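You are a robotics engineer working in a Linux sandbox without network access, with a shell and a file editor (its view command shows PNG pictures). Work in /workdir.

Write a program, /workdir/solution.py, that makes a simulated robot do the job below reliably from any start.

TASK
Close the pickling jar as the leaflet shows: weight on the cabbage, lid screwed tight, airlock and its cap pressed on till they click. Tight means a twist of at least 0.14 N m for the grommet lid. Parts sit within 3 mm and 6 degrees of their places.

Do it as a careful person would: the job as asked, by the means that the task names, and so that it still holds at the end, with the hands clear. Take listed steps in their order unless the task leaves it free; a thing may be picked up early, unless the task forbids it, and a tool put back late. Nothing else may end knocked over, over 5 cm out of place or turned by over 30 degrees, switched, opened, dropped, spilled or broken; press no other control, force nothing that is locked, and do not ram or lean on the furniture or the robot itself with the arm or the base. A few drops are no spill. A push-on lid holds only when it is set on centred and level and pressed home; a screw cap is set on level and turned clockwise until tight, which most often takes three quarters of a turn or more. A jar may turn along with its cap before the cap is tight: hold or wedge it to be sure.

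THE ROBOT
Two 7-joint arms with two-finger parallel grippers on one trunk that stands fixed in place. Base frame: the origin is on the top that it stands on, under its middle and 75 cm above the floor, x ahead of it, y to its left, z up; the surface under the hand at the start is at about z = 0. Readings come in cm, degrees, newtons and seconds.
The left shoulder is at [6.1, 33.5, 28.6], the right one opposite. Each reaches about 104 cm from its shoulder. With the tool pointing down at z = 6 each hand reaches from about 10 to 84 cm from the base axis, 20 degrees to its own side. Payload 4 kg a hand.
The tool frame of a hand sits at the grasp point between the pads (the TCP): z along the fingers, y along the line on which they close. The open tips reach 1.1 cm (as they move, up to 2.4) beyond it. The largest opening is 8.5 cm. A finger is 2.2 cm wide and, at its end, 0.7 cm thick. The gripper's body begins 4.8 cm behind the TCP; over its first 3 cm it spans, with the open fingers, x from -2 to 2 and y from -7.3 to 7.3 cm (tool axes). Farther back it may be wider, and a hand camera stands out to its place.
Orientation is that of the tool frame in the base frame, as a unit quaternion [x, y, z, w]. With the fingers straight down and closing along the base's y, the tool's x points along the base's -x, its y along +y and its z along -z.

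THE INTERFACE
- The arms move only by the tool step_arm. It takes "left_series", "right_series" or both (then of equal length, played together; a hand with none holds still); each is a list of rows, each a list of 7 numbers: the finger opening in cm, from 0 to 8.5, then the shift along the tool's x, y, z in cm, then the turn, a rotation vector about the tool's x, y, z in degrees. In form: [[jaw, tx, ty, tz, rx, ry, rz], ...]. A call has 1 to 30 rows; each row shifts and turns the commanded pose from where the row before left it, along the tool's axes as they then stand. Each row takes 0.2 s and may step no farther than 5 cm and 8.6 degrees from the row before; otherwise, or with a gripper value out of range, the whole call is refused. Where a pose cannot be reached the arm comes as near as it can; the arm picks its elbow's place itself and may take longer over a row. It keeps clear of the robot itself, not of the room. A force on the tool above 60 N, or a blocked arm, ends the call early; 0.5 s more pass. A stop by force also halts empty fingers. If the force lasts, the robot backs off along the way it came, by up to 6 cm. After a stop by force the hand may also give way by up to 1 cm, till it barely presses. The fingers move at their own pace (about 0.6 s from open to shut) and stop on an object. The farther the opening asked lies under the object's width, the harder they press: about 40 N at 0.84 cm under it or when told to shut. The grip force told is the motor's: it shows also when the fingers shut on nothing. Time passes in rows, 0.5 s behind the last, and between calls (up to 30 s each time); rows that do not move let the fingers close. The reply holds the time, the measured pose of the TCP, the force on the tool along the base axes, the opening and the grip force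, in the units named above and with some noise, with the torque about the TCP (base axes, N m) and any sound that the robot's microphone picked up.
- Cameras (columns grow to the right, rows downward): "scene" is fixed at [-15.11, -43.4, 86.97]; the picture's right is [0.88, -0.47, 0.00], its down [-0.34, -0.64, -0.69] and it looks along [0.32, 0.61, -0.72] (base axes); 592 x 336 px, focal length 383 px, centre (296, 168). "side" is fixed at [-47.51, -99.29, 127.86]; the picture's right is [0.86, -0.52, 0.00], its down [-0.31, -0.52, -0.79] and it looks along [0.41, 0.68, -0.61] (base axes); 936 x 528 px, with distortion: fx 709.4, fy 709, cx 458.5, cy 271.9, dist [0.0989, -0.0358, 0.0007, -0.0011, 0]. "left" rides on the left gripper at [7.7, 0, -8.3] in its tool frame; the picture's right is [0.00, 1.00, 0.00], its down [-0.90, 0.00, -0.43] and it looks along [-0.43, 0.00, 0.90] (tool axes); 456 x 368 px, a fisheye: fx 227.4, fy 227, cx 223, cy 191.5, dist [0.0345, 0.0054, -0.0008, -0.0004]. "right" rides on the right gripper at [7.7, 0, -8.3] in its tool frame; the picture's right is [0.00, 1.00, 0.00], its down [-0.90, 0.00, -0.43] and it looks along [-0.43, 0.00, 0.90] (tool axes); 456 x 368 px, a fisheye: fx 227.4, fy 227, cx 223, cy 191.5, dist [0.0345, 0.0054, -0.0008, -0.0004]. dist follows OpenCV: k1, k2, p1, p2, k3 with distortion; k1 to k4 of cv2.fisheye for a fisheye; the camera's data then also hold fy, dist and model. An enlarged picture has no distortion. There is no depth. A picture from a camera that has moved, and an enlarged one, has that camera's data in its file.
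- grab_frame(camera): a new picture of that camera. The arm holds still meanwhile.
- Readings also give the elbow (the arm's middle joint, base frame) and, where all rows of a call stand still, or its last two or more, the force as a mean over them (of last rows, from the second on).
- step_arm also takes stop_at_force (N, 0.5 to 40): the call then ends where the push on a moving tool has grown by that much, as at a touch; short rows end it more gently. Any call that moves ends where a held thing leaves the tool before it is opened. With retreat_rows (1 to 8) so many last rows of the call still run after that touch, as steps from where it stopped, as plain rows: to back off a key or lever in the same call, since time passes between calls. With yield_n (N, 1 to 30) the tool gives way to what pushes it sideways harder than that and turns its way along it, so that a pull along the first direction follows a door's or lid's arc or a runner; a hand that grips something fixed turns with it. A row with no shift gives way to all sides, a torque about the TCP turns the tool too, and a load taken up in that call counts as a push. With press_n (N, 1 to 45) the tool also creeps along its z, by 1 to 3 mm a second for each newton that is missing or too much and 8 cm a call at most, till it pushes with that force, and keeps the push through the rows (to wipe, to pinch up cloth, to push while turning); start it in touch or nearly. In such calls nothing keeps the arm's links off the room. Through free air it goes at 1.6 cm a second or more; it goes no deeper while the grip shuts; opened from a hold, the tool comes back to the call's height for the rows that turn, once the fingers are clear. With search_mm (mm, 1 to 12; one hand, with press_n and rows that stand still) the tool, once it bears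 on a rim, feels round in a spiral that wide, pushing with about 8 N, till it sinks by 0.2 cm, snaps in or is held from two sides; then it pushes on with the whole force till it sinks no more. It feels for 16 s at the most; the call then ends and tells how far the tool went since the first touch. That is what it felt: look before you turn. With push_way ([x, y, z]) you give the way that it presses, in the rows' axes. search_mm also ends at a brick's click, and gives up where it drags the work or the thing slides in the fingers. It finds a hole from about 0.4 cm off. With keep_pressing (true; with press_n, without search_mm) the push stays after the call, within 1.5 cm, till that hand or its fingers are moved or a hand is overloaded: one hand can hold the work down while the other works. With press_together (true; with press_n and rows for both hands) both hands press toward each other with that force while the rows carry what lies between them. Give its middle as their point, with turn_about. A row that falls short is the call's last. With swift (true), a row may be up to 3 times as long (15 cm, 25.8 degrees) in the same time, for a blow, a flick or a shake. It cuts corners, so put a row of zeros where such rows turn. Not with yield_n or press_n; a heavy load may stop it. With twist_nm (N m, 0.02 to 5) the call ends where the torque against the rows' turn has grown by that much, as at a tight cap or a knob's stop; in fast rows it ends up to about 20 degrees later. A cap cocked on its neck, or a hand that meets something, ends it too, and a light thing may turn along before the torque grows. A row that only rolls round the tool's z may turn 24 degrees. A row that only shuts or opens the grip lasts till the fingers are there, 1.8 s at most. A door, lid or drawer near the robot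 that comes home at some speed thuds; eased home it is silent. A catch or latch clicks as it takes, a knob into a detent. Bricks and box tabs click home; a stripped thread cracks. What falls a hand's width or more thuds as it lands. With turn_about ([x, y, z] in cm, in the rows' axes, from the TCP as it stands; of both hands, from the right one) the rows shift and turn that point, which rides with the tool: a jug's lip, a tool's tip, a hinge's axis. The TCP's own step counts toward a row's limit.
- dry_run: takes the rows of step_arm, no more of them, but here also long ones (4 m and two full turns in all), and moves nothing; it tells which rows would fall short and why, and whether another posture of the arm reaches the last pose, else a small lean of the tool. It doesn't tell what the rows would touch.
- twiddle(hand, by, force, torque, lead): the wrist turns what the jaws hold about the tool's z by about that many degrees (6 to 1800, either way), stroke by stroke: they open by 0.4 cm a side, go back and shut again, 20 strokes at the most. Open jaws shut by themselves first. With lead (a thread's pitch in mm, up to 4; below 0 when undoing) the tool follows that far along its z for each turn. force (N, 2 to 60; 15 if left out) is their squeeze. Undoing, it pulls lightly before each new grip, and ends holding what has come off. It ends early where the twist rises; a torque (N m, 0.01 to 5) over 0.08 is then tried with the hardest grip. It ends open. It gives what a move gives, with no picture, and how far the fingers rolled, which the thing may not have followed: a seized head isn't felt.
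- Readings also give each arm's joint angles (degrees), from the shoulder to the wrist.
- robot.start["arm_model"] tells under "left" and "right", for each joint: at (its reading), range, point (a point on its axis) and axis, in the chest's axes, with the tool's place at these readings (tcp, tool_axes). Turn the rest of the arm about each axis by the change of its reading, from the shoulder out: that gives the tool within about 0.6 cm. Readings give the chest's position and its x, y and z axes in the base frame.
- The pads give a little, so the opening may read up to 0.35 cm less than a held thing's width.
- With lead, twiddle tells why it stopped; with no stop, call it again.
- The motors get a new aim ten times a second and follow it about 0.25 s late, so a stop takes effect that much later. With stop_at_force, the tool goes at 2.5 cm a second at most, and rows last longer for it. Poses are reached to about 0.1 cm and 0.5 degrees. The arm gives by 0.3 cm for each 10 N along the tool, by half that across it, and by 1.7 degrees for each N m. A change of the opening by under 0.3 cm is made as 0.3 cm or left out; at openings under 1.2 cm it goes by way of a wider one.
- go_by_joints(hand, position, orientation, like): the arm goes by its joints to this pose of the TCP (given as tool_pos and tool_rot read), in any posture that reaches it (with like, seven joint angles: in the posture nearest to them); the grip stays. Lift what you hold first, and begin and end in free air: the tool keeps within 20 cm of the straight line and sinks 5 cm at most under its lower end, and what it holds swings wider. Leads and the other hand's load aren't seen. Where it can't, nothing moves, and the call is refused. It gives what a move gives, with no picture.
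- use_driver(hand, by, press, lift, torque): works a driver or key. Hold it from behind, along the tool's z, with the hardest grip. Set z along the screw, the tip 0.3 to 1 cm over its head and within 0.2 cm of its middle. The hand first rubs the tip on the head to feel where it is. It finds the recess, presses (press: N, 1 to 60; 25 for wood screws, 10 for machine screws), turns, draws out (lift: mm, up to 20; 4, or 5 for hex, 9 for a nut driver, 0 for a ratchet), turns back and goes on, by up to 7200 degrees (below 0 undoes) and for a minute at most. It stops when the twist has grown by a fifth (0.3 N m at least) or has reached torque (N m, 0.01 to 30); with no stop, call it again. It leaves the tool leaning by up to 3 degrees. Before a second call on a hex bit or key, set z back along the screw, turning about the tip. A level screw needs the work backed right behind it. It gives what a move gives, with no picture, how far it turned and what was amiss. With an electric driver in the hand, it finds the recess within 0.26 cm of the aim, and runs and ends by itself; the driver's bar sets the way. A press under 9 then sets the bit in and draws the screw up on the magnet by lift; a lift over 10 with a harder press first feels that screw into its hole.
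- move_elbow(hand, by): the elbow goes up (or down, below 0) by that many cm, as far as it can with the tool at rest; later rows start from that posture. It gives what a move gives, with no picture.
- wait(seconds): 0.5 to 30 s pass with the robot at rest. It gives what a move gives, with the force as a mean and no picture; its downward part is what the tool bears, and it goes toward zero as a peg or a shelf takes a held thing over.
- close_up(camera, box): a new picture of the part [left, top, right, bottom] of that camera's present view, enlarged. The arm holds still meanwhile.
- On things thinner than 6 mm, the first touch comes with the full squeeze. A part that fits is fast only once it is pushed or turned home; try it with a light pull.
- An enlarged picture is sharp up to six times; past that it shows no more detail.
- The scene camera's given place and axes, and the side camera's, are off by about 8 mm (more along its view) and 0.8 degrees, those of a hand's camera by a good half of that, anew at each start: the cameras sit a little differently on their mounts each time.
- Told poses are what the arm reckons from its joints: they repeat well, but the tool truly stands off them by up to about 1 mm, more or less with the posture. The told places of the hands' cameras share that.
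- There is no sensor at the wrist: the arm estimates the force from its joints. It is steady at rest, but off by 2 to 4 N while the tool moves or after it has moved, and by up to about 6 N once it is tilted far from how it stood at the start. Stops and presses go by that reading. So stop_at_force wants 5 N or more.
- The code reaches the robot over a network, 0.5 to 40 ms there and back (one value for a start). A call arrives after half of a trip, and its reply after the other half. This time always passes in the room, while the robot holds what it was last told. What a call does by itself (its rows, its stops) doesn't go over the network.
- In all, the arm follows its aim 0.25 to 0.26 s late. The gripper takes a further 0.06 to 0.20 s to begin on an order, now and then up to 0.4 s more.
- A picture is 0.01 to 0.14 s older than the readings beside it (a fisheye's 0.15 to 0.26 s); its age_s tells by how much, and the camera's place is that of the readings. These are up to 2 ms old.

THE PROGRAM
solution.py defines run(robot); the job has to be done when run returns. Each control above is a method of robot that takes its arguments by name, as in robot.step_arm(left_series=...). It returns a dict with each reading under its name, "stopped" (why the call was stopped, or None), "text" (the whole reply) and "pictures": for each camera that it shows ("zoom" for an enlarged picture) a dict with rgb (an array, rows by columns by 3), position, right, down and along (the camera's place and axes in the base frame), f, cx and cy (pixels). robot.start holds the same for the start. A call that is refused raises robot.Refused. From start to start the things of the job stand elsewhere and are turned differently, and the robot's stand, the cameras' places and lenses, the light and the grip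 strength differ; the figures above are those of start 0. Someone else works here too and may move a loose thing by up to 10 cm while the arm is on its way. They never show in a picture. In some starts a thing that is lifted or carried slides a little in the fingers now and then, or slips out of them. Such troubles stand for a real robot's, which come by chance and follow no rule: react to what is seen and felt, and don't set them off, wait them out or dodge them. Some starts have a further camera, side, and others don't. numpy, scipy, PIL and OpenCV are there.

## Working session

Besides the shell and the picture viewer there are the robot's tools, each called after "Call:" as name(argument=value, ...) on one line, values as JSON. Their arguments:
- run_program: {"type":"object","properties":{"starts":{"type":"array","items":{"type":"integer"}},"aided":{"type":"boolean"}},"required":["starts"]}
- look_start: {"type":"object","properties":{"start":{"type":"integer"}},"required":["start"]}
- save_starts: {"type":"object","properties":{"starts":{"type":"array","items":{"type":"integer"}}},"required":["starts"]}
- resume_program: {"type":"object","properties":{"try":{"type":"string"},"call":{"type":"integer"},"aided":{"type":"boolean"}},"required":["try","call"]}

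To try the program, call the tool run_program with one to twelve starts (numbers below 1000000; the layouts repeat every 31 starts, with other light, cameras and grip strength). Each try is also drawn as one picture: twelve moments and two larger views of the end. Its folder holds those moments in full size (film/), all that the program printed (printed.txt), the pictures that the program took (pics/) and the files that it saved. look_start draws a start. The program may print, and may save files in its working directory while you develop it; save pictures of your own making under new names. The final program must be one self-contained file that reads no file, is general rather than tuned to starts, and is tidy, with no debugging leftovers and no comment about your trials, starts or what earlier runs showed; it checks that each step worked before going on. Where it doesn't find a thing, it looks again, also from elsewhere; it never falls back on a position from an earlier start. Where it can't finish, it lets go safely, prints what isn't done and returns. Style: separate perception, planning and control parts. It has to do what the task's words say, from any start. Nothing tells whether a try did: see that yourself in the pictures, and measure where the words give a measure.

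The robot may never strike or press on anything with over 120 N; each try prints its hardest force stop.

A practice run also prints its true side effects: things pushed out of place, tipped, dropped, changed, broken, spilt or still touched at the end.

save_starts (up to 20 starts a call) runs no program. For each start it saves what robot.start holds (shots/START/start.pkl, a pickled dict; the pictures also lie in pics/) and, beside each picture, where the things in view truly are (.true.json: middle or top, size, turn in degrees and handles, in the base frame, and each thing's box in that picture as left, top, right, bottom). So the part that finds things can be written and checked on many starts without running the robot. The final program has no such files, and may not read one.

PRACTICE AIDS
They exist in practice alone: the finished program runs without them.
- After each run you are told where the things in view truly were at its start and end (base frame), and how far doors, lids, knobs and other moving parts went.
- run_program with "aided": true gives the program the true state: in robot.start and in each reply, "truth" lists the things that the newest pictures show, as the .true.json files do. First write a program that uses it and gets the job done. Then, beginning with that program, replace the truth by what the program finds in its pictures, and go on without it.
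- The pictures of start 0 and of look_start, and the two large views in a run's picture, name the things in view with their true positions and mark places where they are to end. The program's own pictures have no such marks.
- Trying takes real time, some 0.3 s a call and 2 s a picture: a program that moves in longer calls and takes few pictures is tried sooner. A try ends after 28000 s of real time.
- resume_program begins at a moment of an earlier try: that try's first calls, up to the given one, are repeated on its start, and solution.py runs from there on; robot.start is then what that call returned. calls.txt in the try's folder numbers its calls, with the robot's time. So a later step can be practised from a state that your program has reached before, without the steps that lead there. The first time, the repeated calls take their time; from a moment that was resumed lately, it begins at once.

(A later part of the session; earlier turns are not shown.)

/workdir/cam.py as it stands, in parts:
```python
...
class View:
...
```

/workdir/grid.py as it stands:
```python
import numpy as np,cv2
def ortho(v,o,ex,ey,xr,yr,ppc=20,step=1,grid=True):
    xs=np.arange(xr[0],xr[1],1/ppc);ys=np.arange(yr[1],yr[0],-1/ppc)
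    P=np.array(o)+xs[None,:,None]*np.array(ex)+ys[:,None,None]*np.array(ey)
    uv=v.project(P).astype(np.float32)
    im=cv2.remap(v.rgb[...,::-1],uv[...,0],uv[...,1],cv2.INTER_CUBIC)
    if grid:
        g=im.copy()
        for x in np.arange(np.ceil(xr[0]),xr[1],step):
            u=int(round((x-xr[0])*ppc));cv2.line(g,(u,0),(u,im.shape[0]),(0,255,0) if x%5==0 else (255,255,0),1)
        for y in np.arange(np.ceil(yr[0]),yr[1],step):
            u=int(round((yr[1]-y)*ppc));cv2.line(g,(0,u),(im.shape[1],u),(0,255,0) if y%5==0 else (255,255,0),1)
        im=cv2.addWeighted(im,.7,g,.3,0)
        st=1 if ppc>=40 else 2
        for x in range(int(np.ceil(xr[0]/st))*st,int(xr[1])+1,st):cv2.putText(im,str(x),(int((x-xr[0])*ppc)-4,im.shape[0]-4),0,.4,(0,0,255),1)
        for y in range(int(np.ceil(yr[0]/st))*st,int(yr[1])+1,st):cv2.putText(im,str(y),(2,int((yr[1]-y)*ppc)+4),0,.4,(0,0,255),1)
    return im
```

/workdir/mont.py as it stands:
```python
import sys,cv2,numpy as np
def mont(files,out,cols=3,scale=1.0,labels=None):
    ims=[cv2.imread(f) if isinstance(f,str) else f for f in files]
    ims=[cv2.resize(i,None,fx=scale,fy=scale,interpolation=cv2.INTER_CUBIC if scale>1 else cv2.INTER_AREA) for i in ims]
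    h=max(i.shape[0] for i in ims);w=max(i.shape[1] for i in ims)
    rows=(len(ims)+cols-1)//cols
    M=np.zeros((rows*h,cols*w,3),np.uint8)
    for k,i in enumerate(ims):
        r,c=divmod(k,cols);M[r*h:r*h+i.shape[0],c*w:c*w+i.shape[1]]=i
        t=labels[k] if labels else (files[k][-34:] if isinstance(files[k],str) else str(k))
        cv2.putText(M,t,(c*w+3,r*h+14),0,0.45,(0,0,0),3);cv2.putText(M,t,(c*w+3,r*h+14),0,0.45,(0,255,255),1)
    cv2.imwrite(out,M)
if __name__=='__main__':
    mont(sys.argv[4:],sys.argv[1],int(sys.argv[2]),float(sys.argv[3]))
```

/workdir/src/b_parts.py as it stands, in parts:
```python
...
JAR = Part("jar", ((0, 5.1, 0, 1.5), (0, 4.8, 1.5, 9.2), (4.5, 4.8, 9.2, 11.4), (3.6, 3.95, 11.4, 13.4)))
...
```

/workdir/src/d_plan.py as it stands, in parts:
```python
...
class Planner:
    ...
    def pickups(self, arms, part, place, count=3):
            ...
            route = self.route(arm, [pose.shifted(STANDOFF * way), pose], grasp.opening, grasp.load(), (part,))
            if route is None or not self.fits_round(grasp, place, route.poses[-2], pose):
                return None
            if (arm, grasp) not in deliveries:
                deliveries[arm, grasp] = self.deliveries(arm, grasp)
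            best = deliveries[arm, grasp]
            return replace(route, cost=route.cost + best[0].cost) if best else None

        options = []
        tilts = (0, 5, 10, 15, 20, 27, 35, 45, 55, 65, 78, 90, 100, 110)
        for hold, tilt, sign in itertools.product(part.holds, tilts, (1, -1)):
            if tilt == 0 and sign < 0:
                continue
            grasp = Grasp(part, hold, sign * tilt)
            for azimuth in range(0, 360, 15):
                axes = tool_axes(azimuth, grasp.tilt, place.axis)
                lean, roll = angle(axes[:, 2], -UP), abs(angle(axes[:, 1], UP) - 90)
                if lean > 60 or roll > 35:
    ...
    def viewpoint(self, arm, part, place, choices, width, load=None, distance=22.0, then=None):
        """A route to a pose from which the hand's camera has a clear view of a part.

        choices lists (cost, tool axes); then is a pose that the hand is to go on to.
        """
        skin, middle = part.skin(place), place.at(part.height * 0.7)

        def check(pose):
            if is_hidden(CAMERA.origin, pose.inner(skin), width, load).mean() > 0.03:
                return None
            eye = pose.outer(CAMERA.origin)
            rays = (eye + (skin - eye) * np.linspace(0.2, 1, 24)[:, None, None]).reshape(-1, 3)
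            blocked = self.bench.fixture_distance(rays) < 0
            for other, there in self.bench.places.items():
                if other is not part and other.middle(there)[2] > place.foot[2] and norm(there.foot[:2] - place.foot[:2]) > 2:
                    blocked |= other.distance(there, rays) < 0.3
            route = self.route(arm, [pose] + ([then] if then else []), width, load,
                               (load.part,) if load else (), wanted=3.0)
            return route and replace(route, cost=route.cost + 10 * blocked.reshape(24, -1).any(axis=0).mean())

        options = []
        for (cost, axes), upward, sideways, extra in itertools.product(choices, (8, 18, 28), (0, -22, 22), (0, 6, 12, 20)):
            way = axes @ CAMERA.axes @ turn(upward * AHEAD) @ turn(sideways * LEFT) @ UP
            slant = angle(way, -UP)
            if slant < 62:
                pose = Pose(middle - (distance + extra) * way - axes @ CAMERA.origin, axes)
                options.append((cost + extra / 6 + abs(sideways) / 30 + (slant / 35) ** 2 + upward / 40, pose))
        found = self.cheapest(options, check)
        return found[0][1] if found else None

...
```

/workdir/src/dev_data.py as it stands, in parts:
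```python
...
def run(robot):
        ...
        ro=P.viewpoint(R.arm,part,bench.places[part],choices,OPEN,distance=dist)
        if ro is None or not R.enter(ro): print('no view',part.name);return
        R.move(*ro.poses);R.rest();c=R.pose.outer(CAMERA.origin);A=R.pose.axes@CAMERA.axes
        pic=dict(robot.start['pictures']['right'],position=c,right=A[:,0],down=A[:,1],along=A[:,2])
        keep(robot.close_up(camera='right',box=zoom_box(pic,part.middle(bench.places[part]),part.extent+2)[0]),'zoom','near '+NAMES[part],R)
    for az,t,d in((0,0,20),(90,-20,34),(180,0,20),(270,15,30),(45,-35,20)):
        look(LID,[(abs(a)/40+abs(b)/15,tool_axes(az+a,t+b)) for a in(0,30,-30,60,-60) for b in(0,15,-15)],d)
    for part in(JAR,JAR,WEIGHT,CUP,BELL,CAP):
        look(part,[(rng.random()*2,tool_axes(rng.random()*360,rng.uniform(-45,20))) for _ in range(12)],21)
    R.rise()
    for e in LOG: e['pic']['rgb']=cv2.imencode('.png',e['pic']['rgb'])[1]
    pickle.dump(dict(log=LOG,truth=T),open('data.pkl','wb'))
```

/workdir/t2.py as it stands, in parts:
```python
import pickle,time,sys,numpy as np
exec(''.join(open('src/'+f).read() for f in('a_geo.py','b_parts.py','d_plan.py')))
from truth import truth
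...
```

Call:
run_program(starts=[4,11], aided=true)

```text
start 4: the program ran to its end; ended at 172 s after 84 calls; force stops 0; side effects: none; picture: runs/016_start4/film.png
truly, at the start (base frame, cm): pickling jar middle [22.0, -38.0, 7.8], turned -90.0 degrees; pickle weight middle [28.4, -50.0, 2.9], turned 71.0 degrees; float bell middle [29.1, -59.3, 3.7], turned -58.0 degrees; grommet lid middle [28.8, -21.3, 2.9], turned 103.0 degrees; airlock cup middle [20.1, -15.7, 2.8], turned 86.0 degrees; vent cap middle [13.1, -46.8, 2.1], turned -11.0 degrees; nutcracker lever middle [40.8, 20.0, 19.6], turned to -95.0 degrees (shut -95.0, open 0.0); masa ball middle [50.1, -10.1, 3.3]; masa ball middle [59.1, -11.1, 3.3]; pastry dough middle [57.0, 4.0, 3.3]; pastry board middle [57.0, 0.0, 0.8], turned 180.0 degrees; bean jug middle [47.0, -67.1, 4.3], turned -90.0 degrees; butter churn crank middle [72.0, 23.1, 23.7], turned to -0.0 degrees (shut 0.0, open 360.0); pickling leaflet middle [52.0, -37.3, 13.3], turned -91.0 degrees; pickling board middle [25.5, -37.0, 2.1], turned -90.0 degrees; scrap cup middle [55.0, 19.5, 3.0], turned 180.0 degrees
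truly, at the end (base frame, cm): pickling jar middle [22.0, -38.0, 7.8], turned -90.0 degrees; pickle weight middle [28.4, -50.0, 2.9], turned 71.0 degrees; float bell middle [29.1, -59.3, 3.7], turned -58.0 degrees; grommet lid middle [28.8, -21.3, 2.9], turned 103.0 degrees; airlock cup middle [20.1, -15.7, 2.8], turned 86.0 degrees; vent cap middle [13.1, -46.8, 2.1], turned -11.0 degrees; pickling board middle [25.5, -37.0, 2.1], turned -90.0 degrees; cherry stoner plunger middle [27.0, 39.0, 18.7], slid to -0.0 (shut 0.0, open 3.4); bean jug middle [47.0, -67.1, 4.3], turned -90.0 degrees; pickling leaflet middle [52.0, -37.3, 13.3], turned -91.0 degrees
truly, parts that move: nutcracker lever turns from -95 (shut) to 0 (open) degrees: -95 at the start, -95 to -95 on the way, -95 at the end; butter churn crank turns from 0 (shut) to 360 (open) degrees: -0 at the start, -0 to -0 on the way, -0 at the end; cherry stoner plunger slides from 0 (shut) to 34 (open) mm: -0 at the start, -0 to -0 on the way, -0 at the end

start 11: the program ran to its end; ended at 196 s after 87 calls; force stops 0; side effects: none; picture: runs/016_start11/film.png
truly, at the start (base frame, cm): pickling jar middle [27.0, -33.0, 7.8], turned -90.0 degrees; pickle weight middle [30.6, -49.4, 2.9], turned -53.0 degrees; float bell middle [13.9, -30.3, 1.0], turned -91.0 degrees; grommet lid middle [29.8, -20.6, 2.9], turned 123.0 degrees; airlock cup middle [15.4, -5.2, 1.7], turned -143.0 degrees; vent cap middle [16.0, -50.8, 1.8], turned 54.0 degrees; masa ball middle [55.1, -5.1, 3.3]; masa ball middle [64.1, -6.1, 3.3]; pastry dough middle [62.0, 9.0, 3.3]; nutcracker lever middle [45.8, 25.0, 19.6], turned to -95.0 degrees (shut -95.0, open 0.0); pastry board middle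 [62.0, 5.0, 0.8], turned 180.0 degrees; bean jug middle [52.0, -62.1, 4.3], turned -90.0 degrees; pickling leaflet middle [55.5, -32.0, 13.3], turned -90.0 degrees; rolling pin middle [79.0, 6.0, 2.8], turned -90.0 degrees; pickling board middle [30.5, -32.0, 2.1], turned -90.0 degrees; scrap cup middle [60.0, 24.5, 3.0], turned 180.0 degrees
truly, at the end (base frame, cm): pickling jar middle [27.0, -33.0, 7.8], turned -90.0 degrees; pickle weight middle [30.6, -49.4, 2.9], turned -53.0 degrees; float bell middle [13.9, -30.3, 1.0], turned -91.0 degrees; grommet lid middle [29.8, -20.6, 2.9], turned 123.0 degrees; airlock cup middle [15.4, -5.2, 1.7], turned -143.0 degrees; vent cap middle [16.0, -50.8, 1.8], turned 54.0 degrees; cherry stoner plunger middle [32.0, 44.0, 18.7], slid to -0.0 (shut 0.0, open 3.4)
truly, parts that move: nutcracker lever turns from -95 (shut) to 0 (open) degrees: -95 at the start, -95 to -95 on the way, -95 at the end; butter churn crank turns from 0 (shut) to 360 (open) degrees: -0 at the start, -0 to -0 on the way, -0 at the end; cherry stoner plunger slides from 0 (shut) to 34 (open) mm: -0 at the start, -0 to -0 on the way, -0 at the end
```

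```bash
cd /workdir && cat > dview.py <<'E'
import pickle,sys,glob,cv2,re
from mont import mont
def load(pat):
    for f in sorted(glob.glob(f'runs/{pat}/data.pkl')):
        d=pickle.load(open(f,'rb'));d['name']=f.split('/')[1].replace('_start','s')
        for e in d['log']: e['pic']['rgb']=cv2.imdecode(e['pic']['rgb'],1)
        yield d
if __name__=='__main__':
    ims=[];lab=[]
    for d in load(sys.argv[1]):
        for e in d['log']:
            if re.search(sys.argv[2],e['tag']): ims.append(e['pic']['rgb'][...,::-1]);lab.append(d['name']+' '+e['tag'])
    mont(ims,'v/a.png',int(sys.argv[3]),float(sys.argv[4]),lab)
E
python3 dview.py '016*' . 8 .52
```

```text
(no output)
```

View /workdir/v/a.png

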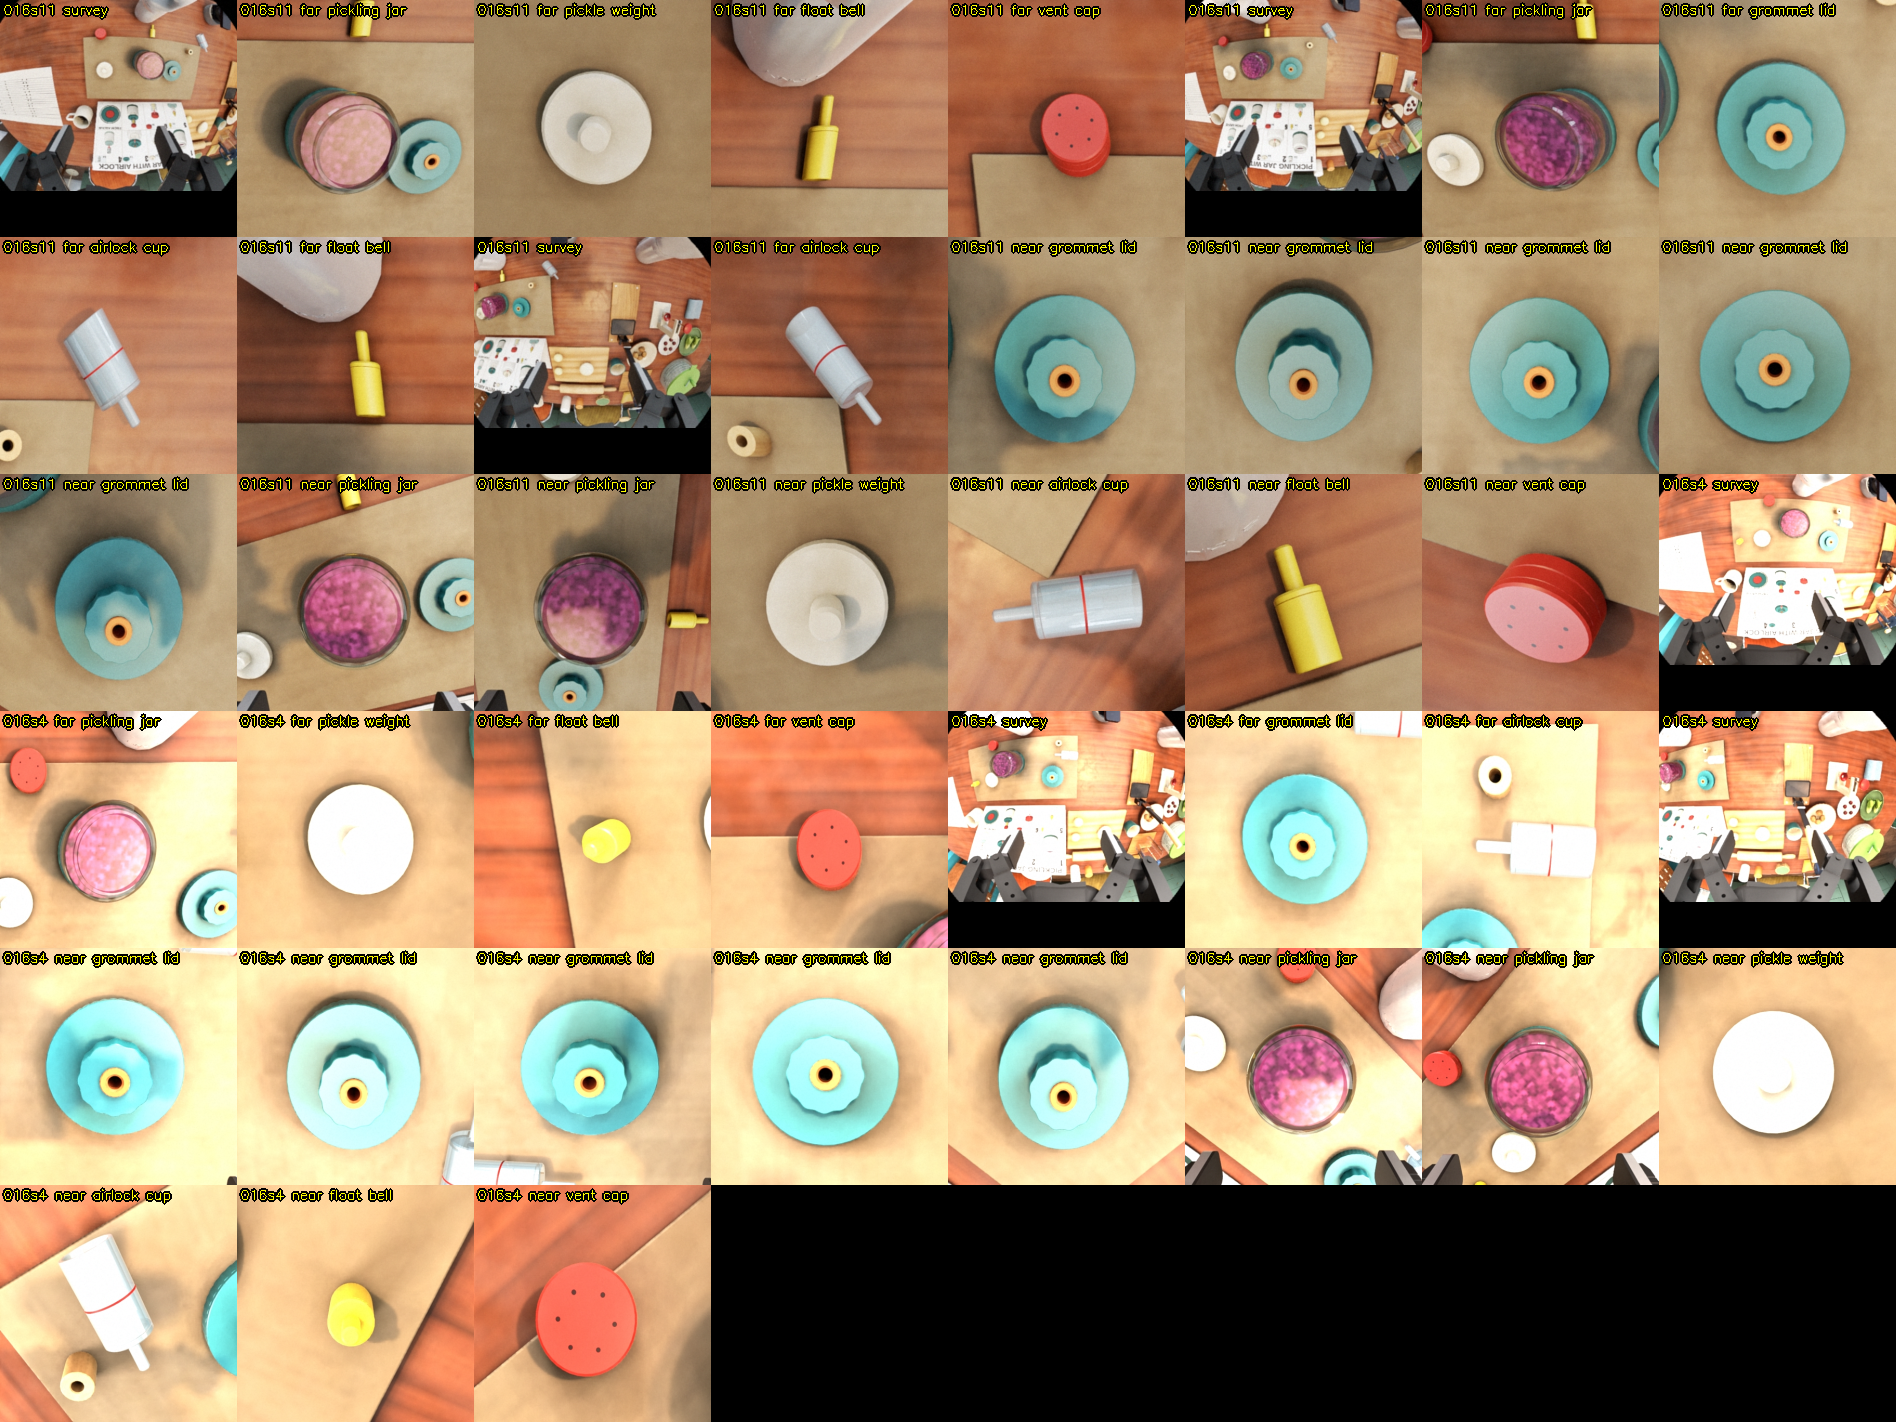

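```bash
cd /workdir && cat > ed.py <<'E'
def sub(f,a,b):
    f='src/'+f if '/' not in f else f
    s=open(f).read(); assert s.count(a)==1,(f,a,s.count(a)); open(f,'w').write(s.replace(a,b))
E
python3 - <<'E'
from ed import sub
sub('d_plan.py','(slant / 35) ** 2 + upward / 40, pose))','''((slant - best_slant) / 20) ** 2 + upward / 40, pose))''')
sub('d_plan.py','''        options = []
        for (cost, axes), upward''','''        options, best_slant = [], 38 if part is JAR else 18
        for (cost, axes), upward''')
sub('dev_data.py','rng.uniform(-45,20)','rng.uniform(-45,25)')
E
cat src/a_geo.py src/b_parts.py src/d_plan.py src/e_ctl.py src/dev_data.py > solution.py
```

```text
(no output)
```

Call:
run_program(starts=[31,32,34,36,39,40,44,45,46,47,48,43], aided=true)

```text
start 31: the program ran to its end; ended at 161 s after 84 calls; force stops 0; side effects: none; picture: runs/017_start31/film.png
truly, at the start (base frame, cm): pickling jar middle [22.0, 2.0, 7.8], turned -90.0 degrees; pickle weight middle [35.1, 20.9, 2.9], turned 92.0 degrees; float bell middle [12.7, 4.8, 3.7], turned -115.0 degrees; grommet lid middle [23.8, 18.2, 2.9], turned -10.0 degrees; airlock cup middle [12.6, 16.4, 2.8], turned -85.0 degrees; vent cap middle [22.2, -21.1, 2.1], turned 43.0 degrees; nutcracker lever middle [40.8, 60.0, 19.6], turned to -95.0 degrees (shut -95.0, open 0.0); pickling leaflet middle [50.5, 3.0, 13.3], turned -90.0 degrees; butter churn crank middle [72.0, 63.1, 23.7], turned to -0.0 degrees (shut 0.0, open 360.0); pastry dough middle [57.1, 44.0, 3.3]; bean jug middle [47.0, -27.1, 4.3], turned -90.0 degrees; masa ball middle [50.1, 29.9, 3.3]; scrap cup middle [55.0, 59.5, 3.0], turned 180.0 degrees; pastry board middle [57.0, 40.0, 0.8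], turned 180.0 degrees; cherry stoner plunger middle [27.0, 79.0, 18.7], slid to -0.0 (shut 0.0, open 3.4); nutcracker middle [28.5, 60.0, 3.4], turned -90.0 degrees
truly, at the end (base frame, cm): pickling jar middle [22.0, 2.0, 7.8], turned -90.0 degrees; pickle weight middle [35.1, 20.9, 2.9], turned 92.0 degrees; float bell middle [12.7, 4.8, 3.7], turned -115.0 degrees; grommet lid middle [23.8, 18.2, 2.9], turned -10.0 degrees; airlock cup middle [12.6, 16.4, 2.8], turned -85.0 degrees; vent cap middle [22.2, -21.1, 2.1], turned 43.0 degrees; cherry stoner plunger middle [27.0, 79.0, 18.7], slid to -0.0 (shut 0.0, open 3.4); nutcracker lever middle [40.8, 60.0, 19.6], turned to -95.0 degrees (shut -95.0, open 0.0); pickling board middle [25.5, 3.0, 2.1], turned -90.0 degrees; bean jug middle [47.0, -27.1, 4.3], turned -90.0 degrees; pickling leaflet middle [50.5, 3.0, 13.3], turned -90.0 degrees
truly, parts that move: nutcracker lever turns from -95 (shut) to 0 (open) degrees: -95 at the start, -95 to -95 on the way, -95 at the end; butter churn crank turns from 0 (shut) to 360 (open) degrees: -0 at the start, -0 to -0 on the way, -0 at the end; cherry stoner plunger slides from 0 (shut) to 34 (open) mm: -0 at the start, -0 to -0 on the way, -0 at the end

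start 32: the program ran to its end; ended at 163 s after 84 calls; force stops 0; side effects: none; picture: runs/017_start32/film.png
truly, at the start (base frame, cm): pickling jar middle [26.7, -32.1, 7.8], turned -89.0 degrees; pickle weight middle [30.1, -45.1, 2.9], turned -103.0 degrees; float bell middle [22.6, -51.1, 3.7], turned 92.0 degrees; grommet lid middle [29.8, -19.1, 2.9], turned -131.0 degrees; airlock cup middle [19.2, -18.3, 2.8], turned -179.0 degrees; vent cap middle [29.0, -54.1, 2.1], turned -34.0 degrees; nutcracker lever middle [45.8, 25.0, 19.6], turned to -95.0 degrees (shut -95.0, open 0.0); pickling leaflet middle [55.7, -32.5, 13.3], turned -89.0 degrees; masa ball middle [55.1, -5.1, 3.3]; bean jug middle [52.0, -62.1, 4.3], turned -90.0 degrees; pickling board middle [30.1, -31.0, 2.1], turned -89.0 degrees; masa ball middle [64.1, -6.1, 3.3]; pastry dough middle [62.0, 9.0, 3.3]; pastry board middle [62.0, 5.0, 0.8], turned 180.0 degrees
truly, at the end (base frame, cm): pickling jar middle [26.7, -32.1, 7.8], turned -89.0 degrees; pickle weight middle [30.1, -45.1, 2.9], turned -103.0 degrees; float bell middle [22.6, -51.1, 3.7], turned 92.0 degrees; grommet lid middle [29.8, -19.1, 2.9], turned -131.0 degrees; airlock cup middle [19.2, -18.3, 2.8], turned -179.0 degrees; vent cap middle [29.0, -54.1, 2.1], turned -34.0 degrees; bean jug middle [52.0, -62.1, 4.3], turned -90.0 degrees; cherry stoner plunger middle [32.0, 44.0, 18.7], slid to -0.0 (shut 0.0, open 3.4); pickling board middle [30.1, -31.0, 2.1], turned -89.0 degrees
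truly, parts that move: nutcracker lever turns from -95 (shut) to 0 (open) degrees: -95 at the start, -95 to -95 on the way, -95 at the end; cherry stoner plunger slides from 0 (shut) to 34 (open) mm: -0 at the start, -0 to -0 on the way, -0 at the end

start 34: the program ran to its end; ended at 191 s after 84 calls; force stops 0; side effects: none; picture: runs/017_start34/film.png
truly, at the start (base frame, cm): pickling jar middle [22.0, 2.0, 7.8], turned -90.0 degrees; pickle weight middle [29.0, -17.9, 2.9], turned 27.0 degrees; float bell middle [21.3, -13.5, 3.7], turned -121.0 degrees; grommet lid middle [27.8, 15.5, 2.9], turned 119.0 degrees; airlock cup middle [12.3, 19.8, 2.8], turned -74.0 degrees; vent cap middle [13.1, -17.1, 2.1], turned 50.0 degrees; pickling leaflet middle [50.6, 2.0, 13.3], turned -90.0 degrees; bean jug middle [47.0, -27.1, 4.3], turned -90.0 degrees; masa ball middle [50.1, 29.9, 3.3]; masa ball middle [59.1, 28.9, 3.3]; pickling board middle [25.5, 3.0, 2.1], turned -90.0 degrees; pastry board middle [57.0, 40.0, 0.8], turned 180.0 degrees; pastry dough middle [57.0, 44.0, 3.3]; nutcracker lever middle [40.8, 60.0, 19.6], turned to -95.0 degrees (shut -95.0, open 0.0)
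truly, at the end (base frame, cm): pickling jar middle [22.0, 2.0, 7.8], turned -90.0 degrees; pickle weight middle [29.0, -17.9, 2.9], turned 27.0 degrees; float bell middle [21.3, -13.5, 3.7], turned -121.0 degrees; grommet lid middle [27.8, 15.5, 2.9], turned 119.0 degrees; airlock cup middle [12.3, 19.8, 2.8], turned -74.0 degrees; vent cap middle [13.1, -17.1, 2.1], turned 50.0 degrees; cherry stoner plunger middle [27.0, 79.0, 18.7], slid to -0.0 (shut 0.0, open 3.4); nutcracker lever middle [40.8, 60.0, 19.6], turned to -95.0 degrees (shut -95.0, open 0.0); pickling board middle [25.5, 3.0, 2.1], turned -90.0 degrees
truly, parts that move: nutcracker lever turns from -95 (shut) to 0 (open) degrees: -95 at the start, -95 to -95 on the way, -95 at the end; cherry stoner plunger slides from 0 (shut) to 34 (open) mm: -0 at the start, -0 to -0 on the way, -0 at the end

start 36: the program ran to its end; ended at 168 s after 85 calls; force stops 0; side effects: none; picture: runs/017_start36/film.png
truly, at the start (base frame, cm): pickling jar middle [26.7, -32.3, 7.8], turned -90.0 degrees; pickle weight middle [32.3, -45.8, 2.9], turned 69.0 degrees; float bell middle [18.8, -53.6, 3.7], turned 14.0 degrees; grommet lid middle [36.4, -19.5, 2.9], turned -116.0 degrees; airlock cup middle [21.5, -18.0, 2.8], turned -93.0 degrees; vent cap middle [26.7, -54.3, 2.1], turned 54.0 degrees; masa ball middle [55.1, -5.1, 3.3]; nutcracker lever middle [45.8, 25.0, 19.6], turned to -95.0 degrees (shut -95.0, open 0.0); masa ball middle [64.1, -6.1, 3.3]; bean jug middle [52.0, -62.1, 4.3], turned -90.0 degrees; pastry dough middle [62.0, 9.0, 3.3]; pastry board middle [62.0, 5.0, 0.8], turned 180.0 degrees; pickling leaflet middle [59.6, -32.6, 13.3], turned -88.0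 degrees; butter churn crank middle [77.0, 28.1, 23.7], turned to -0.0 degrees (shut 0.0, open 360.0); rolling pin middle [79.0, 6.0, 2.8], turned -90.0 degrees; scrap cup middle [60.0, 24.5, 3.0], turned 180.0 degrees
truly, at the end (base frame, cm): pickling jar middle [26.7, -32.3, 7.8], turned -90.0 degrees; pickle weight middle [32.3, -45.8, 2.9], turned 69.0 degrees; float bell middle [18.8, -53.6, 3.7], turned 14.0 degrees; grommet lid middle [36.4, -19.5, 2.9], turned -116.0 degrees; airlock cup middle [21.5, -18.0, 2.8], turned -93.0 degrees; vent cap middle [26.7, -54.3, 2.1], turned 54.0 degrees; cherry stoner plunger middle [32.0, 44.0, 18.7], slid to -0.0 (shut 0.0, open 3.4); bean jug middle [52.0, -62.1, 4.3], turned -90.0 degrees; pickling board middle [30.2, -31.3, 2.1], turned -90.0 degrees
truly, parts that move: nutcracker lever turns from -95 (shut) to 0 (open) degrees: -95 at the start, -95 to -95 on the way, -95 at the end; butter churn crank turns from 0 (shut) to 360 (open) degrees: -0 at the start, -0 to -0 on the way, -0 at the end; cherry stoner plunger slides from 0 (shut) to 34 (open) mm: -0 at the start, -0 to -0 on the way, -0 at the end

start 39: the program ran to its end; ended at 169 s after 85 calls; force stops 0; side effects: none; picture: runs/017_start39/film.png
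truly, at the start (base frame, cm): pickling jar middle [22.0, -3.0, 7.8], turned -90.0 degrees; pickle weight middle [27.9, -23.9, 2.9], turned -32.0 degrees; float bell middle [18.3, 10.9, 3.7], turned -101.0 degrees; grommet lid middle [33.4, 17.4, 2.9], turned 32.0 degrees; airlock cup middle [20.9, 22.0, 2.8], turned -157.0 degrees; vent cap middle [10.9, -23.5, 1.7], turned 68.0 degrees; pickling leaflet middle [50.5, -2.0, 13.3], turned -90.0 degrees; nutcracker lever middle [40.8, 55.0, 19.6], turned to -95.0 degrees (shut -95.0, open 0.0); masa ball middle [50.1, 24.9, 3.3]; bean jug middle [47.0, -32.1, 4.3], turned -90.0 degrees; pastry dough middle [57.1, 39.0, 3.3]; pickling board middle [25.5, -2.0, 2.1], turned -90.0 degrees; masa ball middle [59.1, 23.9, 3.3]; pastry board middle [57.0, 35.0, 0.8], turned 180.0 degrees; butter churn crank middle [72.0, 58.1, 23.7], turned to -0.0 degrees (shut 0.0, open 360.0); scrap cup middle [55.0, 54.5, 3.0], turned 180.0 degrees
truly, at the end (base frame, cm): pickling jar middle [22.0, -3.0, 7.8], turned -90.0 degrees; pickle weight middle [27.9, -23.9, 2.9], turned -32.0 degrees; float bell middle [18.3, 10.9, 3.7], turned -101.0 degrees; grommet lid middle [33.4, 17.4, 2.9], turned 32.0 degrees; airlock cup middle [20.9, 22.0, 2.8], turned -157.0 degrees; vent cap middle [10.9, -23.5, 1.7], turned 68.0 degrees; cherry stoner plunger middle [27.0, 74.0, 18.7], slid to -0.0 (shut 0.0, open 3.4); nutcracker lever middle [40.8, 55.0, 19.6], turned to -95.0 degrees (shut -95.0, open 0.0); pickling board middle [25.5, -2.0, 2.1], turned -90.0 degrees
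truly, parts that move: nutcracker lever turns from -95 (shut) to 0 (open) degrees: -95 at the start, -95 to -95 on the way, -95 at the end; butter churn crank turns from 0 (shut) to 360 (open) degrees: -0 at the start, -0 to -0 on the way, -0 at the end; cherry stoner plunger slides from 0 (shut) to 34 (open) mm: -0 at the start, -0 to -0 on the way, -0 at the end

start 40: the program ran to its end; ended at 154 s after 84 calls; force stops 0; side effects: none; picture: runs/017_start40/film.png
truly, at the start (base frame, cm): pickling jar middle [22.0, -38.0, 7.8], turned -90.0 degrees; pickle weight middle [31.8, -56.1, 2.9], turned -94.0 degrees; float bell middle [13.7, -28.9, 3.7], turned -49.0 degrees; grommet lid middle [22.9, -15.9, 2.9], turned 46.0 degrees; airlock cup middle [13.5, -7.8, 1.7], turned 84.0 degrees; vent cap middle [11.2, -47.9, 1.8], turned 15.0 degrees; nutcracker lever middle [40.8, 20.0, 19.6], turned to -95.0 degrees (shut -95.0, open 0.0); pastry dough middle [57.0, 4.0, 3.3]; masa ball middle [50.1, -10.1, 3.3]; masa ball middle [59.1, -11.1, 3.3]; pastry board middle [57.0, 0.0, 0.8], turned 180.0 degrees; butter churn crank middle [72.0, 23.1, 23.7], turned to -0.0 degrees (shut 0.0, open 360.0); rolling pin middle [74.0, 1.0, 2.8], turned -90.0 degrees; scrap cup middle [55.0, 19.5, 3.0], turned 180.0 degrees; pickling leaflet middle [52.7, -38.1, 13.3], turned -90.0 degrees; bean jug middle [47.0, -67.1, 4.3], turned -90.0 degrees
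truly, at the end (base frame, cm): pickling jar middle [22.0, -38.0, 7.8], turned -90.0 degrees; pickle weight middle [31.8, -56.1, 2.9], turned -94.0 degrees; float bell middle [13.7, -28.9, 3.7], turned -49.0 degrees; grommet lid middle [22.9, -15.9, 2.9], turned 46.0 degrees; airlock cup middle [13.5, -7.8, 1.7], turned 84.0 degrees; vent cap middle [11.2, -47.9, 1.8], turned 15.0 degrees; pickling board middle [25.5, -37.0, 2.1], turned -90.0 degrees
truly, parts that move: nutcracker lever turns from -95 (shut) to 0 (open) degrees: -95 at the start, -95 to -95 on the way, -95 at the end; butter churn crank turns from 0 (shut) to 360 (open) degrees: -0 at the start, -0 to -0 on the way, -0 at the end; cherry stoner plunger slides from 0 (shut) to 34 (open) mm: -0 at the start, -0 to -0 on the way, -0 at the end

start 44: the program ran to its end; ended at 174 s after 86 calls; force stops 0; side effects: none; picture: runs/017_start44/film.png
truly, at the start (base frame, cm): pickling jar middle [22.0, -3.0, 7.8], turned -90.0 degrees; pickle weight middle [31.2, -19.7, 2.9], turned -164.0 degrees; float bell middle [8.7, -4.2, 1.0], turned 90.0 degrees; grommet lid middle [28.7, 14.4, 2.9], turned 89.0 degrees; airlock cup middle [19.9, 20.8, 2.8], turned -21.0 degrees; vent cap middle [12.5, 5.2, 2.1], turned 12.0 degrees; nutcracker lever middle [40.8, 55.0, 19.6], turned to -95.0 degrees (shut -95.0, open 0.0); masa ball middle [50.1, 24.9, 3.3]; pickling leaflet middle [50.5, -2.0, 13.3], turned -90.0 degrees; masa ball middle [59.1, 23.9, 3.3]; pastry dough middle [57.1, 39.0, 3.3]; pastry board middle [57.0, 35.0, 0.8], turned 180.0 degrees; pickling board middle [25.5, -2.0, 2.1], turned -90.0 degrees; bean jug middle [47.0, -32.1, 4.3], turned -90.0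 degrees; nutcracker middle [28.5, 55.0, 3.4], turned -90.0 degrees; scrap cup middle [55.0, 54.5, 3.0], turned 180.0 degrees
truly, at the end (base frame, cm): pickling jar middle [22.0, -3.0, 7.8], turned -90.0 degrees; pickle weight middle [31.2, -19.7, 2.9], turned -164.0 degrees; float bell middle [8.7, -4.2, 1.0], turned 90.0 degrees; grommet lid middle [28.7, 14.4, 2.9], turned 89.0 degrees; airlock cup middle [19.9, 20.8, 2.8], turned -21.0 degrees; vent cap middle [12.5, 5.2, 2.1], turned 12.0 degrees; cherry stoner plunger middle [27.0, 74.0, 18.7], slid to -0.0 (shut 0.0, open 3.4); pickling board middle [25.5, -2.0, 2.1], turned -90.0 degrees; nutcracker lever middle [40.8, 55.0, 19.6], turned to -95.0 degrees (shut -95.0, open 0.0)
truly, parts that move: nutcracker lever turns from -95 (shut) to 0 (open) degrees: -95 at the start, -95 to -95 on the way, -95 at the end; cherry stoner plunger slides from 0 (shut) to 34 (open) mm: -0 at the start, -0 to -0 on the way, -0 at the end

start 45: the program ran to its end; ended at 184 s after 84 calls; force stops 0; side effects: none; picture: runs/017_start45/film.png
truly, at the start (base frame, cm): pickling jar middle [22.0, 2.0, 7.8], turned -90.0 degrees; pickle weight middle [32.0, -18.2, 2.9], turned -88.0 degrees; float bell middle [9.3, 10.3, 1.0], turned 84.0 degrees; grommet lid middle [34.8, 12.5, 2.9], turned 94.0 degrees; airlock cup middle [12.7, 2.8, 2.8], turned 80.0 degrees; vent cap middle [12.4, -7.5, 2.1], turned 166.0 degrees; nutcracker lever middle [40.8, 60.0, 19.6], turned to -95.0 degrees (shut -95.0, open 0.0); pickling leaflet middle [50.5, 3.0, 13.3], turned -90.0 degrees; masa ball middle [50.1, 29.9, 3.3]; pastry dough middle [57.1, 44.0, 3.3]; masa ball middle [59.1, 28.9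, 3.3]; pickling board middle [25.5, 3.0, 2.1], turned -90.0 degrees; bean jug middle [47.0, -27.1, 4.3], turned -90.0 degrees; pastry board middle [57.0, 40.0, 0.8], turned 180.0 degrees; butter churn crank middle [72.0, 63.1, 23.7], turned to -0.0 degrees (shut 0.0, open 360.0)
truly, at the end (base frame, cm): pickling jar middle [22.0, 2.0, 7.8], turned -90.0 degrees; pickle weight middle [32.0, -18.2, 2.9], turned -88.0 degrees; float bell middle [9.3, 10.3, 1.0], turned 84.0 degrees; grommet lid middle [34.8, 12.5, 2.9], turned 94.0 degrees; airlock cup middle [12.7, 2.8, 2.8], turned 80.0 degrees; vent cap middle [12.4, -7.5, 2.1], turned 166.0 degrees; cherry stoner plunger middle [27.0, 79.0, 18.7], slid to -0.0 (shut 0.0, open 3.4); nutcracker lever middle [40.8, 60.0, 19.6], turned to -95.0 degrees (shut -95.0, open 0.0); pickling board middle [25.5, 3.0, 2.1], turned -90.0 degrees
truly, parts that move: nutcracker lever turns from -95 (shut) to 0 (open) degrees: -95 at the start, -95 to -95 on the way, -95 at the end; butter churn crank turns from 0 (shut) to 360 (open) degrees: -0 at the start, -0 to -0 on the way, -0 at the end; cherry stoner plunger slides from 0 (shut) to 34 (open) mm: -0 at the start, -0 to -0 on the way, -0 at the end

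start 46: the program ran to its end; ended at 149 s after 84 calls; force stops 0; side effects: none; picture: runs/017_start46/film.png
truly, at the start (base frame, cm): pickling jar middle [27.0, 7.0, 7.8], turned -90.0 degrees; pickle weight middle [40.3, 7.1, 2.9], turned 90.0 degrees; float bell middle [13.6, 24.5, 1.0], turned -90.0 degrees; grommet lid middle [38.5, 20.5, 2.9], turned -174.0 degrees; airlock cup middle [19.4, 18.2, 2.8], turned 24.0 degrees; vent cap middle [20.5, -9.5, 2.1], turned -90.0 degrees; nutcracker lever middle [45.8, 65.0, 19.6], turned to -95.0 degrees (shut -95.0, open 0.0); cherry stoner plunger middle [32.0, 84.0, 18.7], slid to -0.0 (shut 0.0, open 3.4); pickling leaflet middle [58.1, 7.2, 13.3], turned -93.0 degrees; nutcracker middle [33.5, 65.0, 3.4], turned -90.0 degrees; walnut middle [53.8, 73.9, 1.9], turned 1.0 degrees; walnut middle [50.8, 76.6, 2.0], turned -90.0 degrees; cherry stoner middle [33.0, 84.0, 7.3], turned -90.0 degrees; scrap cup middle [60.0, 64.5, 3.0], turned 180.0 degrees; nut bowl middle [53.5, 77.0, 2.1], turned 180.0 degrees; butter churn crank middle [77.0, 68.1, 23.7], turned to -0.0 degrees (shut 0.0, open 360.0)
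truly, at the end (base frame, cm): pickling jar middle [27.0, 7.0, 7.8], turned -90.0 degrees; pickle weight middle [40.3, 7.1, 2.9], turned 90.0 degrees; float bell middle [13.6, 24.5, 1.0], turned -90.0 degrees; grommet lid middle [38.5, 20.5, 2.9], turned -174.0 degrees; airlock cup middle [19.4, 18.2, 2.8], turned 24.0 degrees; vent cap middle [20.5, -9.5, 2.1], turned -90.0 degrees; cherry stoner plunger middle [32.0, 84.0, 18.7], slid to -0.0 (shut 0.0, open 3.4); nutcracker lever middle [45.8, 65.0, 19.6], turned to -95.0 degrees (shut -95.0, open 0.0); pickling board middle [30.5, 8.0, 2.1], turned -90.0 degrees
truly, parts that move: nutcracker lever turns from -95 (shut) to 0 (open) degrees: -95 at the start, -95 to -95 on the way, -95 at the end; cherry stoner plunger slides from 0 (shut) to 34 (open) mm: -0 at the start, -0 to -0 on the way, -0 at the end; butter churn crank turns from 0 (shut) to 360 (open) degrees: -0 at the start, -0 to -0 on the way, -0 at the end

start 47: the program ran to its end; ended at 161 s after 85 calls; force stops 0; side effects: none; picture: runs/017_start47/film.png
truly, at the start (base frame, cm): pickling jar middle [22.1, -11.7, 7.8], turned -90.0 degrees; pickle weight middle [32.1, -25.3, 2.9], turned 144.0 degrees; float bell middle [8.6, -23.3, 1.0], turned -90.0 degrees; grommet lid middle [24.9, 6.3, 2.9], turned -168.0 degrees; airlock cup middle [27.5, 25.7, 1.8], turned -81.0 degrees; vent cap middle [18.6, -30.9, 2.1], turned -21.0 degrees; bean jug middle [47.0, -42.1, 4.3], turned -90.0 degrees; pickling leaflet middle [53.5, -12.6, 13.3], turned -90.0 degrees; masa ball middle [50.1, 14.9, 3.3]; masa ball middle [59.1, 13.9, 3.3]; pastry board middle [57.0, 25.0, 0.8], turned 180.0 degrees; pastry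 dough middle [57.1, 29.0, 3.3]; pickling board middle [25.6, -10.6, 2.1], turned -90.0 degrees
truly, at the end (base frame, cm): pickling jar middle [22.1, -11.7, 7.8], turned -90.0 degrees; pickle weight middle [32.1, -25.3, 2.9], turned 144.0 degrees; float bell middle [8.6, -23.3, 1.0], turned -90.0 degrees; grommet lid middle [24.9, 6.3, 2.9], turned -168.0 degrees; airlock cup middle [27.5, 25.7, 1.8], turned -81.0 degrees; vent cap middle [18.6, -30.9, 2.1], turned -21.0 degrees; cherry stoner plunger middle [27.0, 64.0, 18.7], slid to -0.0 (shut 0.0, open 3.4); bean jug middle [47.0, -42.1, 4.3], turned -90.0 degrees; nutcracker lever middle [40.8, 45.0, 19.6], turned to -95.0 degrees (shut -95.0, open 0.0); pickling board middle [25.6, -10.6, 2.1], turned -90.0 degrees
truly, parts that move: cherry stoner plunger slides from 0 (shut) to 34 (open) mm: -0 at the start, -0 to -0 on the way, -0 at the end; nutcracker lever turns from -95 (shut) to 0 (open) degrees: -95 at the start, -95 to -95 on the way, -95 at the end

start 48: the program ran to its end; ended at 179 s after 84 calls; force stops 0; side effects: none; picture: runs/017_start48/film.png
truly, at the start (base frame, cm): pickling jar middle [22.0, -38.0, 7.8], turned -90.0 degrees; pickle weight middle [32.9, -55.3, 2.9], turned 179.0 degrees; float bell middle [16.2, -25.7, 3.7], turned -18.0 degrees; grommet lid middle [27.0, -21.0, 2.9], turned -18.0 degrees; airlock cup middle [19.1, -11.1, 2.8], turned 88.0 degrees; vent cap middle [11.0, -56.5, 1.8], turned 108.0 degrees; nutcracker lever middle [40.8, 20.0, 19.6], turned to -95.0 degrees (shut -95.0, open 0.0); pickling leaflet middle [53.3, -37.6, 13.3], turned -87.0 degrees; masa ball middle [50.1, -10.1, 3.3]; bean jug middle [47.0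, -67.1, 4.3], turned -90.0 degrees; pastry dough middle [57.0, 4.0, 3.3]; masa ball middle [59.1, -11.1, 3.3]; pickling board middle [25.5, -37.0, 2.1], turned -90.0 degrees; pastry board middle [57.0, 0.0, 0.8], turned 180.0 degrees; butter churn crank middle [72.0, 23.1, 23.7], turned to -0.0 degrees (shut 0.0, open 360.0); scrap cup middle [55.0, 19.5, 3.0], turned 180.0 degrees
truly, at the end (base frame, cm): pickling jar middle [22.0, -38.0, 7.8], turned -90.0 degrees; pickle weight middle [32.9, -55.3, 2.9], turned 179.0 degrees; float bell middle [16.2, -25.7, 3.7], turned -18.0 degrees; grommet lid middle [27.0, -21.0, 2.9], turned -18.0 degrees; airlock cup middle [19.1, -11.1, 2.8], turned 88.0 degrees; vent cap middle [11.0, -56.5, 1.8], turned 108.0 degrees; pickling board middle [25.5, -37.0, 2.1], turned -90.0 degrees; cherry stoner plunger middle [27.0, 39.0, 18.7], slid to -0.0 (shut 0.0, open 3.4)
truly, parts that move: nutcracker lever turns from -95 (shut) to 0 (open) degrees: -95 at the start, -95 to -95 on the way, -95 at the end; butter churn crank turns from 0 (shut) to 360 (open) degrees: -0 at the start, -0 to -0 on the way, -0 at the end; cherry stoner plunger slides from 0 (shut) to 34 (open) mm: -0 at the start, -0 to -0 on the way, -0 at the end

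start 43: the program ran to its end; ended at 155 s after 85 calls; force stops 0; side effects: none; picture: runs/017_start43/film.png
truly, at the start (base frame, cm): pickling jar middle [22.0, -3.0, 7.8], turned -90.0 degrees; pickle weight middle [34.4, -21.7, 2.9], turned 88.0 degrees; float bell middle [12.6, -8.0, 3.7], turned 142.0 degrees; grommet lid middle [25.4, 14.9, 2.9], turned -144.0 degrees; airlock cup middle [12.3, 22.9, 2.8], turned 32.0 degrees; vent cap middle [23.0, -26.5, 2.1], turned -70.0 degrees; nutcracker lever middle [40.8, 55.0, 19.6], turned to -95.0 degrees (shut -95.0, open 0.0); pickling leaflet middle [53.2, -2.6, 13.3], turned -87.0 degrees; pastry dough middle [57.1, 39.0, 3.3]; masa ball middle [50.1, 24.9, 3.3]; pastry board middle [57.0, 35.0, 0.8], turned 180.0 degrees; butter churn crank middle [72.0, 58.1, 23.7], turned to -0.0 degrees (shut 0.0, open 360.0); masa ball middle [59.1, 23.9, 3.3]; scrap cup middle [55.0, 54.5, 3.0], turned 180.0 degrees; bean jug middle [47.0, -32.1, 4.3], turned -90.0 degrees; rolling pin middle [74.0, 36.0, 2.8], turned -90.0 degrees
truly, at the end (base frame, cm): pickling jar middle [22.0, -3.0, 7.8], turned -90.0 degrees; pickle weight middle [34.4, -21.7, 2.9], turned 88.0 degrees; float bell middle [12.6, -8.0, 3.7], turned 142.0 degrees; grommet lid middle [25.4, 14.9, 2.9], turned -144.0 degrees; airlock cup middle [12.3, 22.9, 2.8], turned 32.0 degrees; vent cap middle [23.0, -26.5, 2.1], turned -70.0 degrees; cherry stoner plunger middle [27.0, 74.0, 18.7], slid to -0.0 (shut 0.0, open 3.4); nutcracker lever middle [40.8, 55.0, 19.6], turned to -95.0 degrees (shut -95.0, open 0.0); bean jug middle [47.0, -32.1, 4.3], turned -90.0 degrees; pickling board middle [25.5, -2.0, 2.1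], turned -90.0 degrees
truly, parts that move: nutcracker lever turns from -95 (shut) to 0 (open) degrees: -95 at the start, -95 to -95 on the way, -95 at the end; butter churn crank turns from 0 (shut) to 360 (open) degrees: -0 at the start, -0 to -0 on the way, -0 at the end; cherry stoner plunger slides from 0 (shut) to 34 (open) mm: -0 at the start, -0 to -0 on the way, -0 at the end
```

```bash
cd /workdir && cat > t1.py <<'E'
from dview import *
import numpy as np
from cam import View
from grid import ortho
ims=[];lab=[]
for d in load('01[67]*'):
    b=d['truth']['pickling board']['centre']
    e=min([e for e in d['log'] if e['tag']=='survey'],key=lambda e:abs(e['pic']['position'][1]-b[1]))
    ims.append(ortho(View(e['pic']),[b[0],b[1],1.1],[0,-1,0],[1,0,0],[-42,32],[-22,20],8,grid=False));lab.append(d['name'])
    im=ims[-1]
    for y in(20,22): cv2.line(im,(int((42-y)*8),330),(int((42-y)*8),336),(0,0,0),1)
mont(ims,'v/a.png',3,1,lab)
E
python3 t1.py
```

```text
(no output)
```

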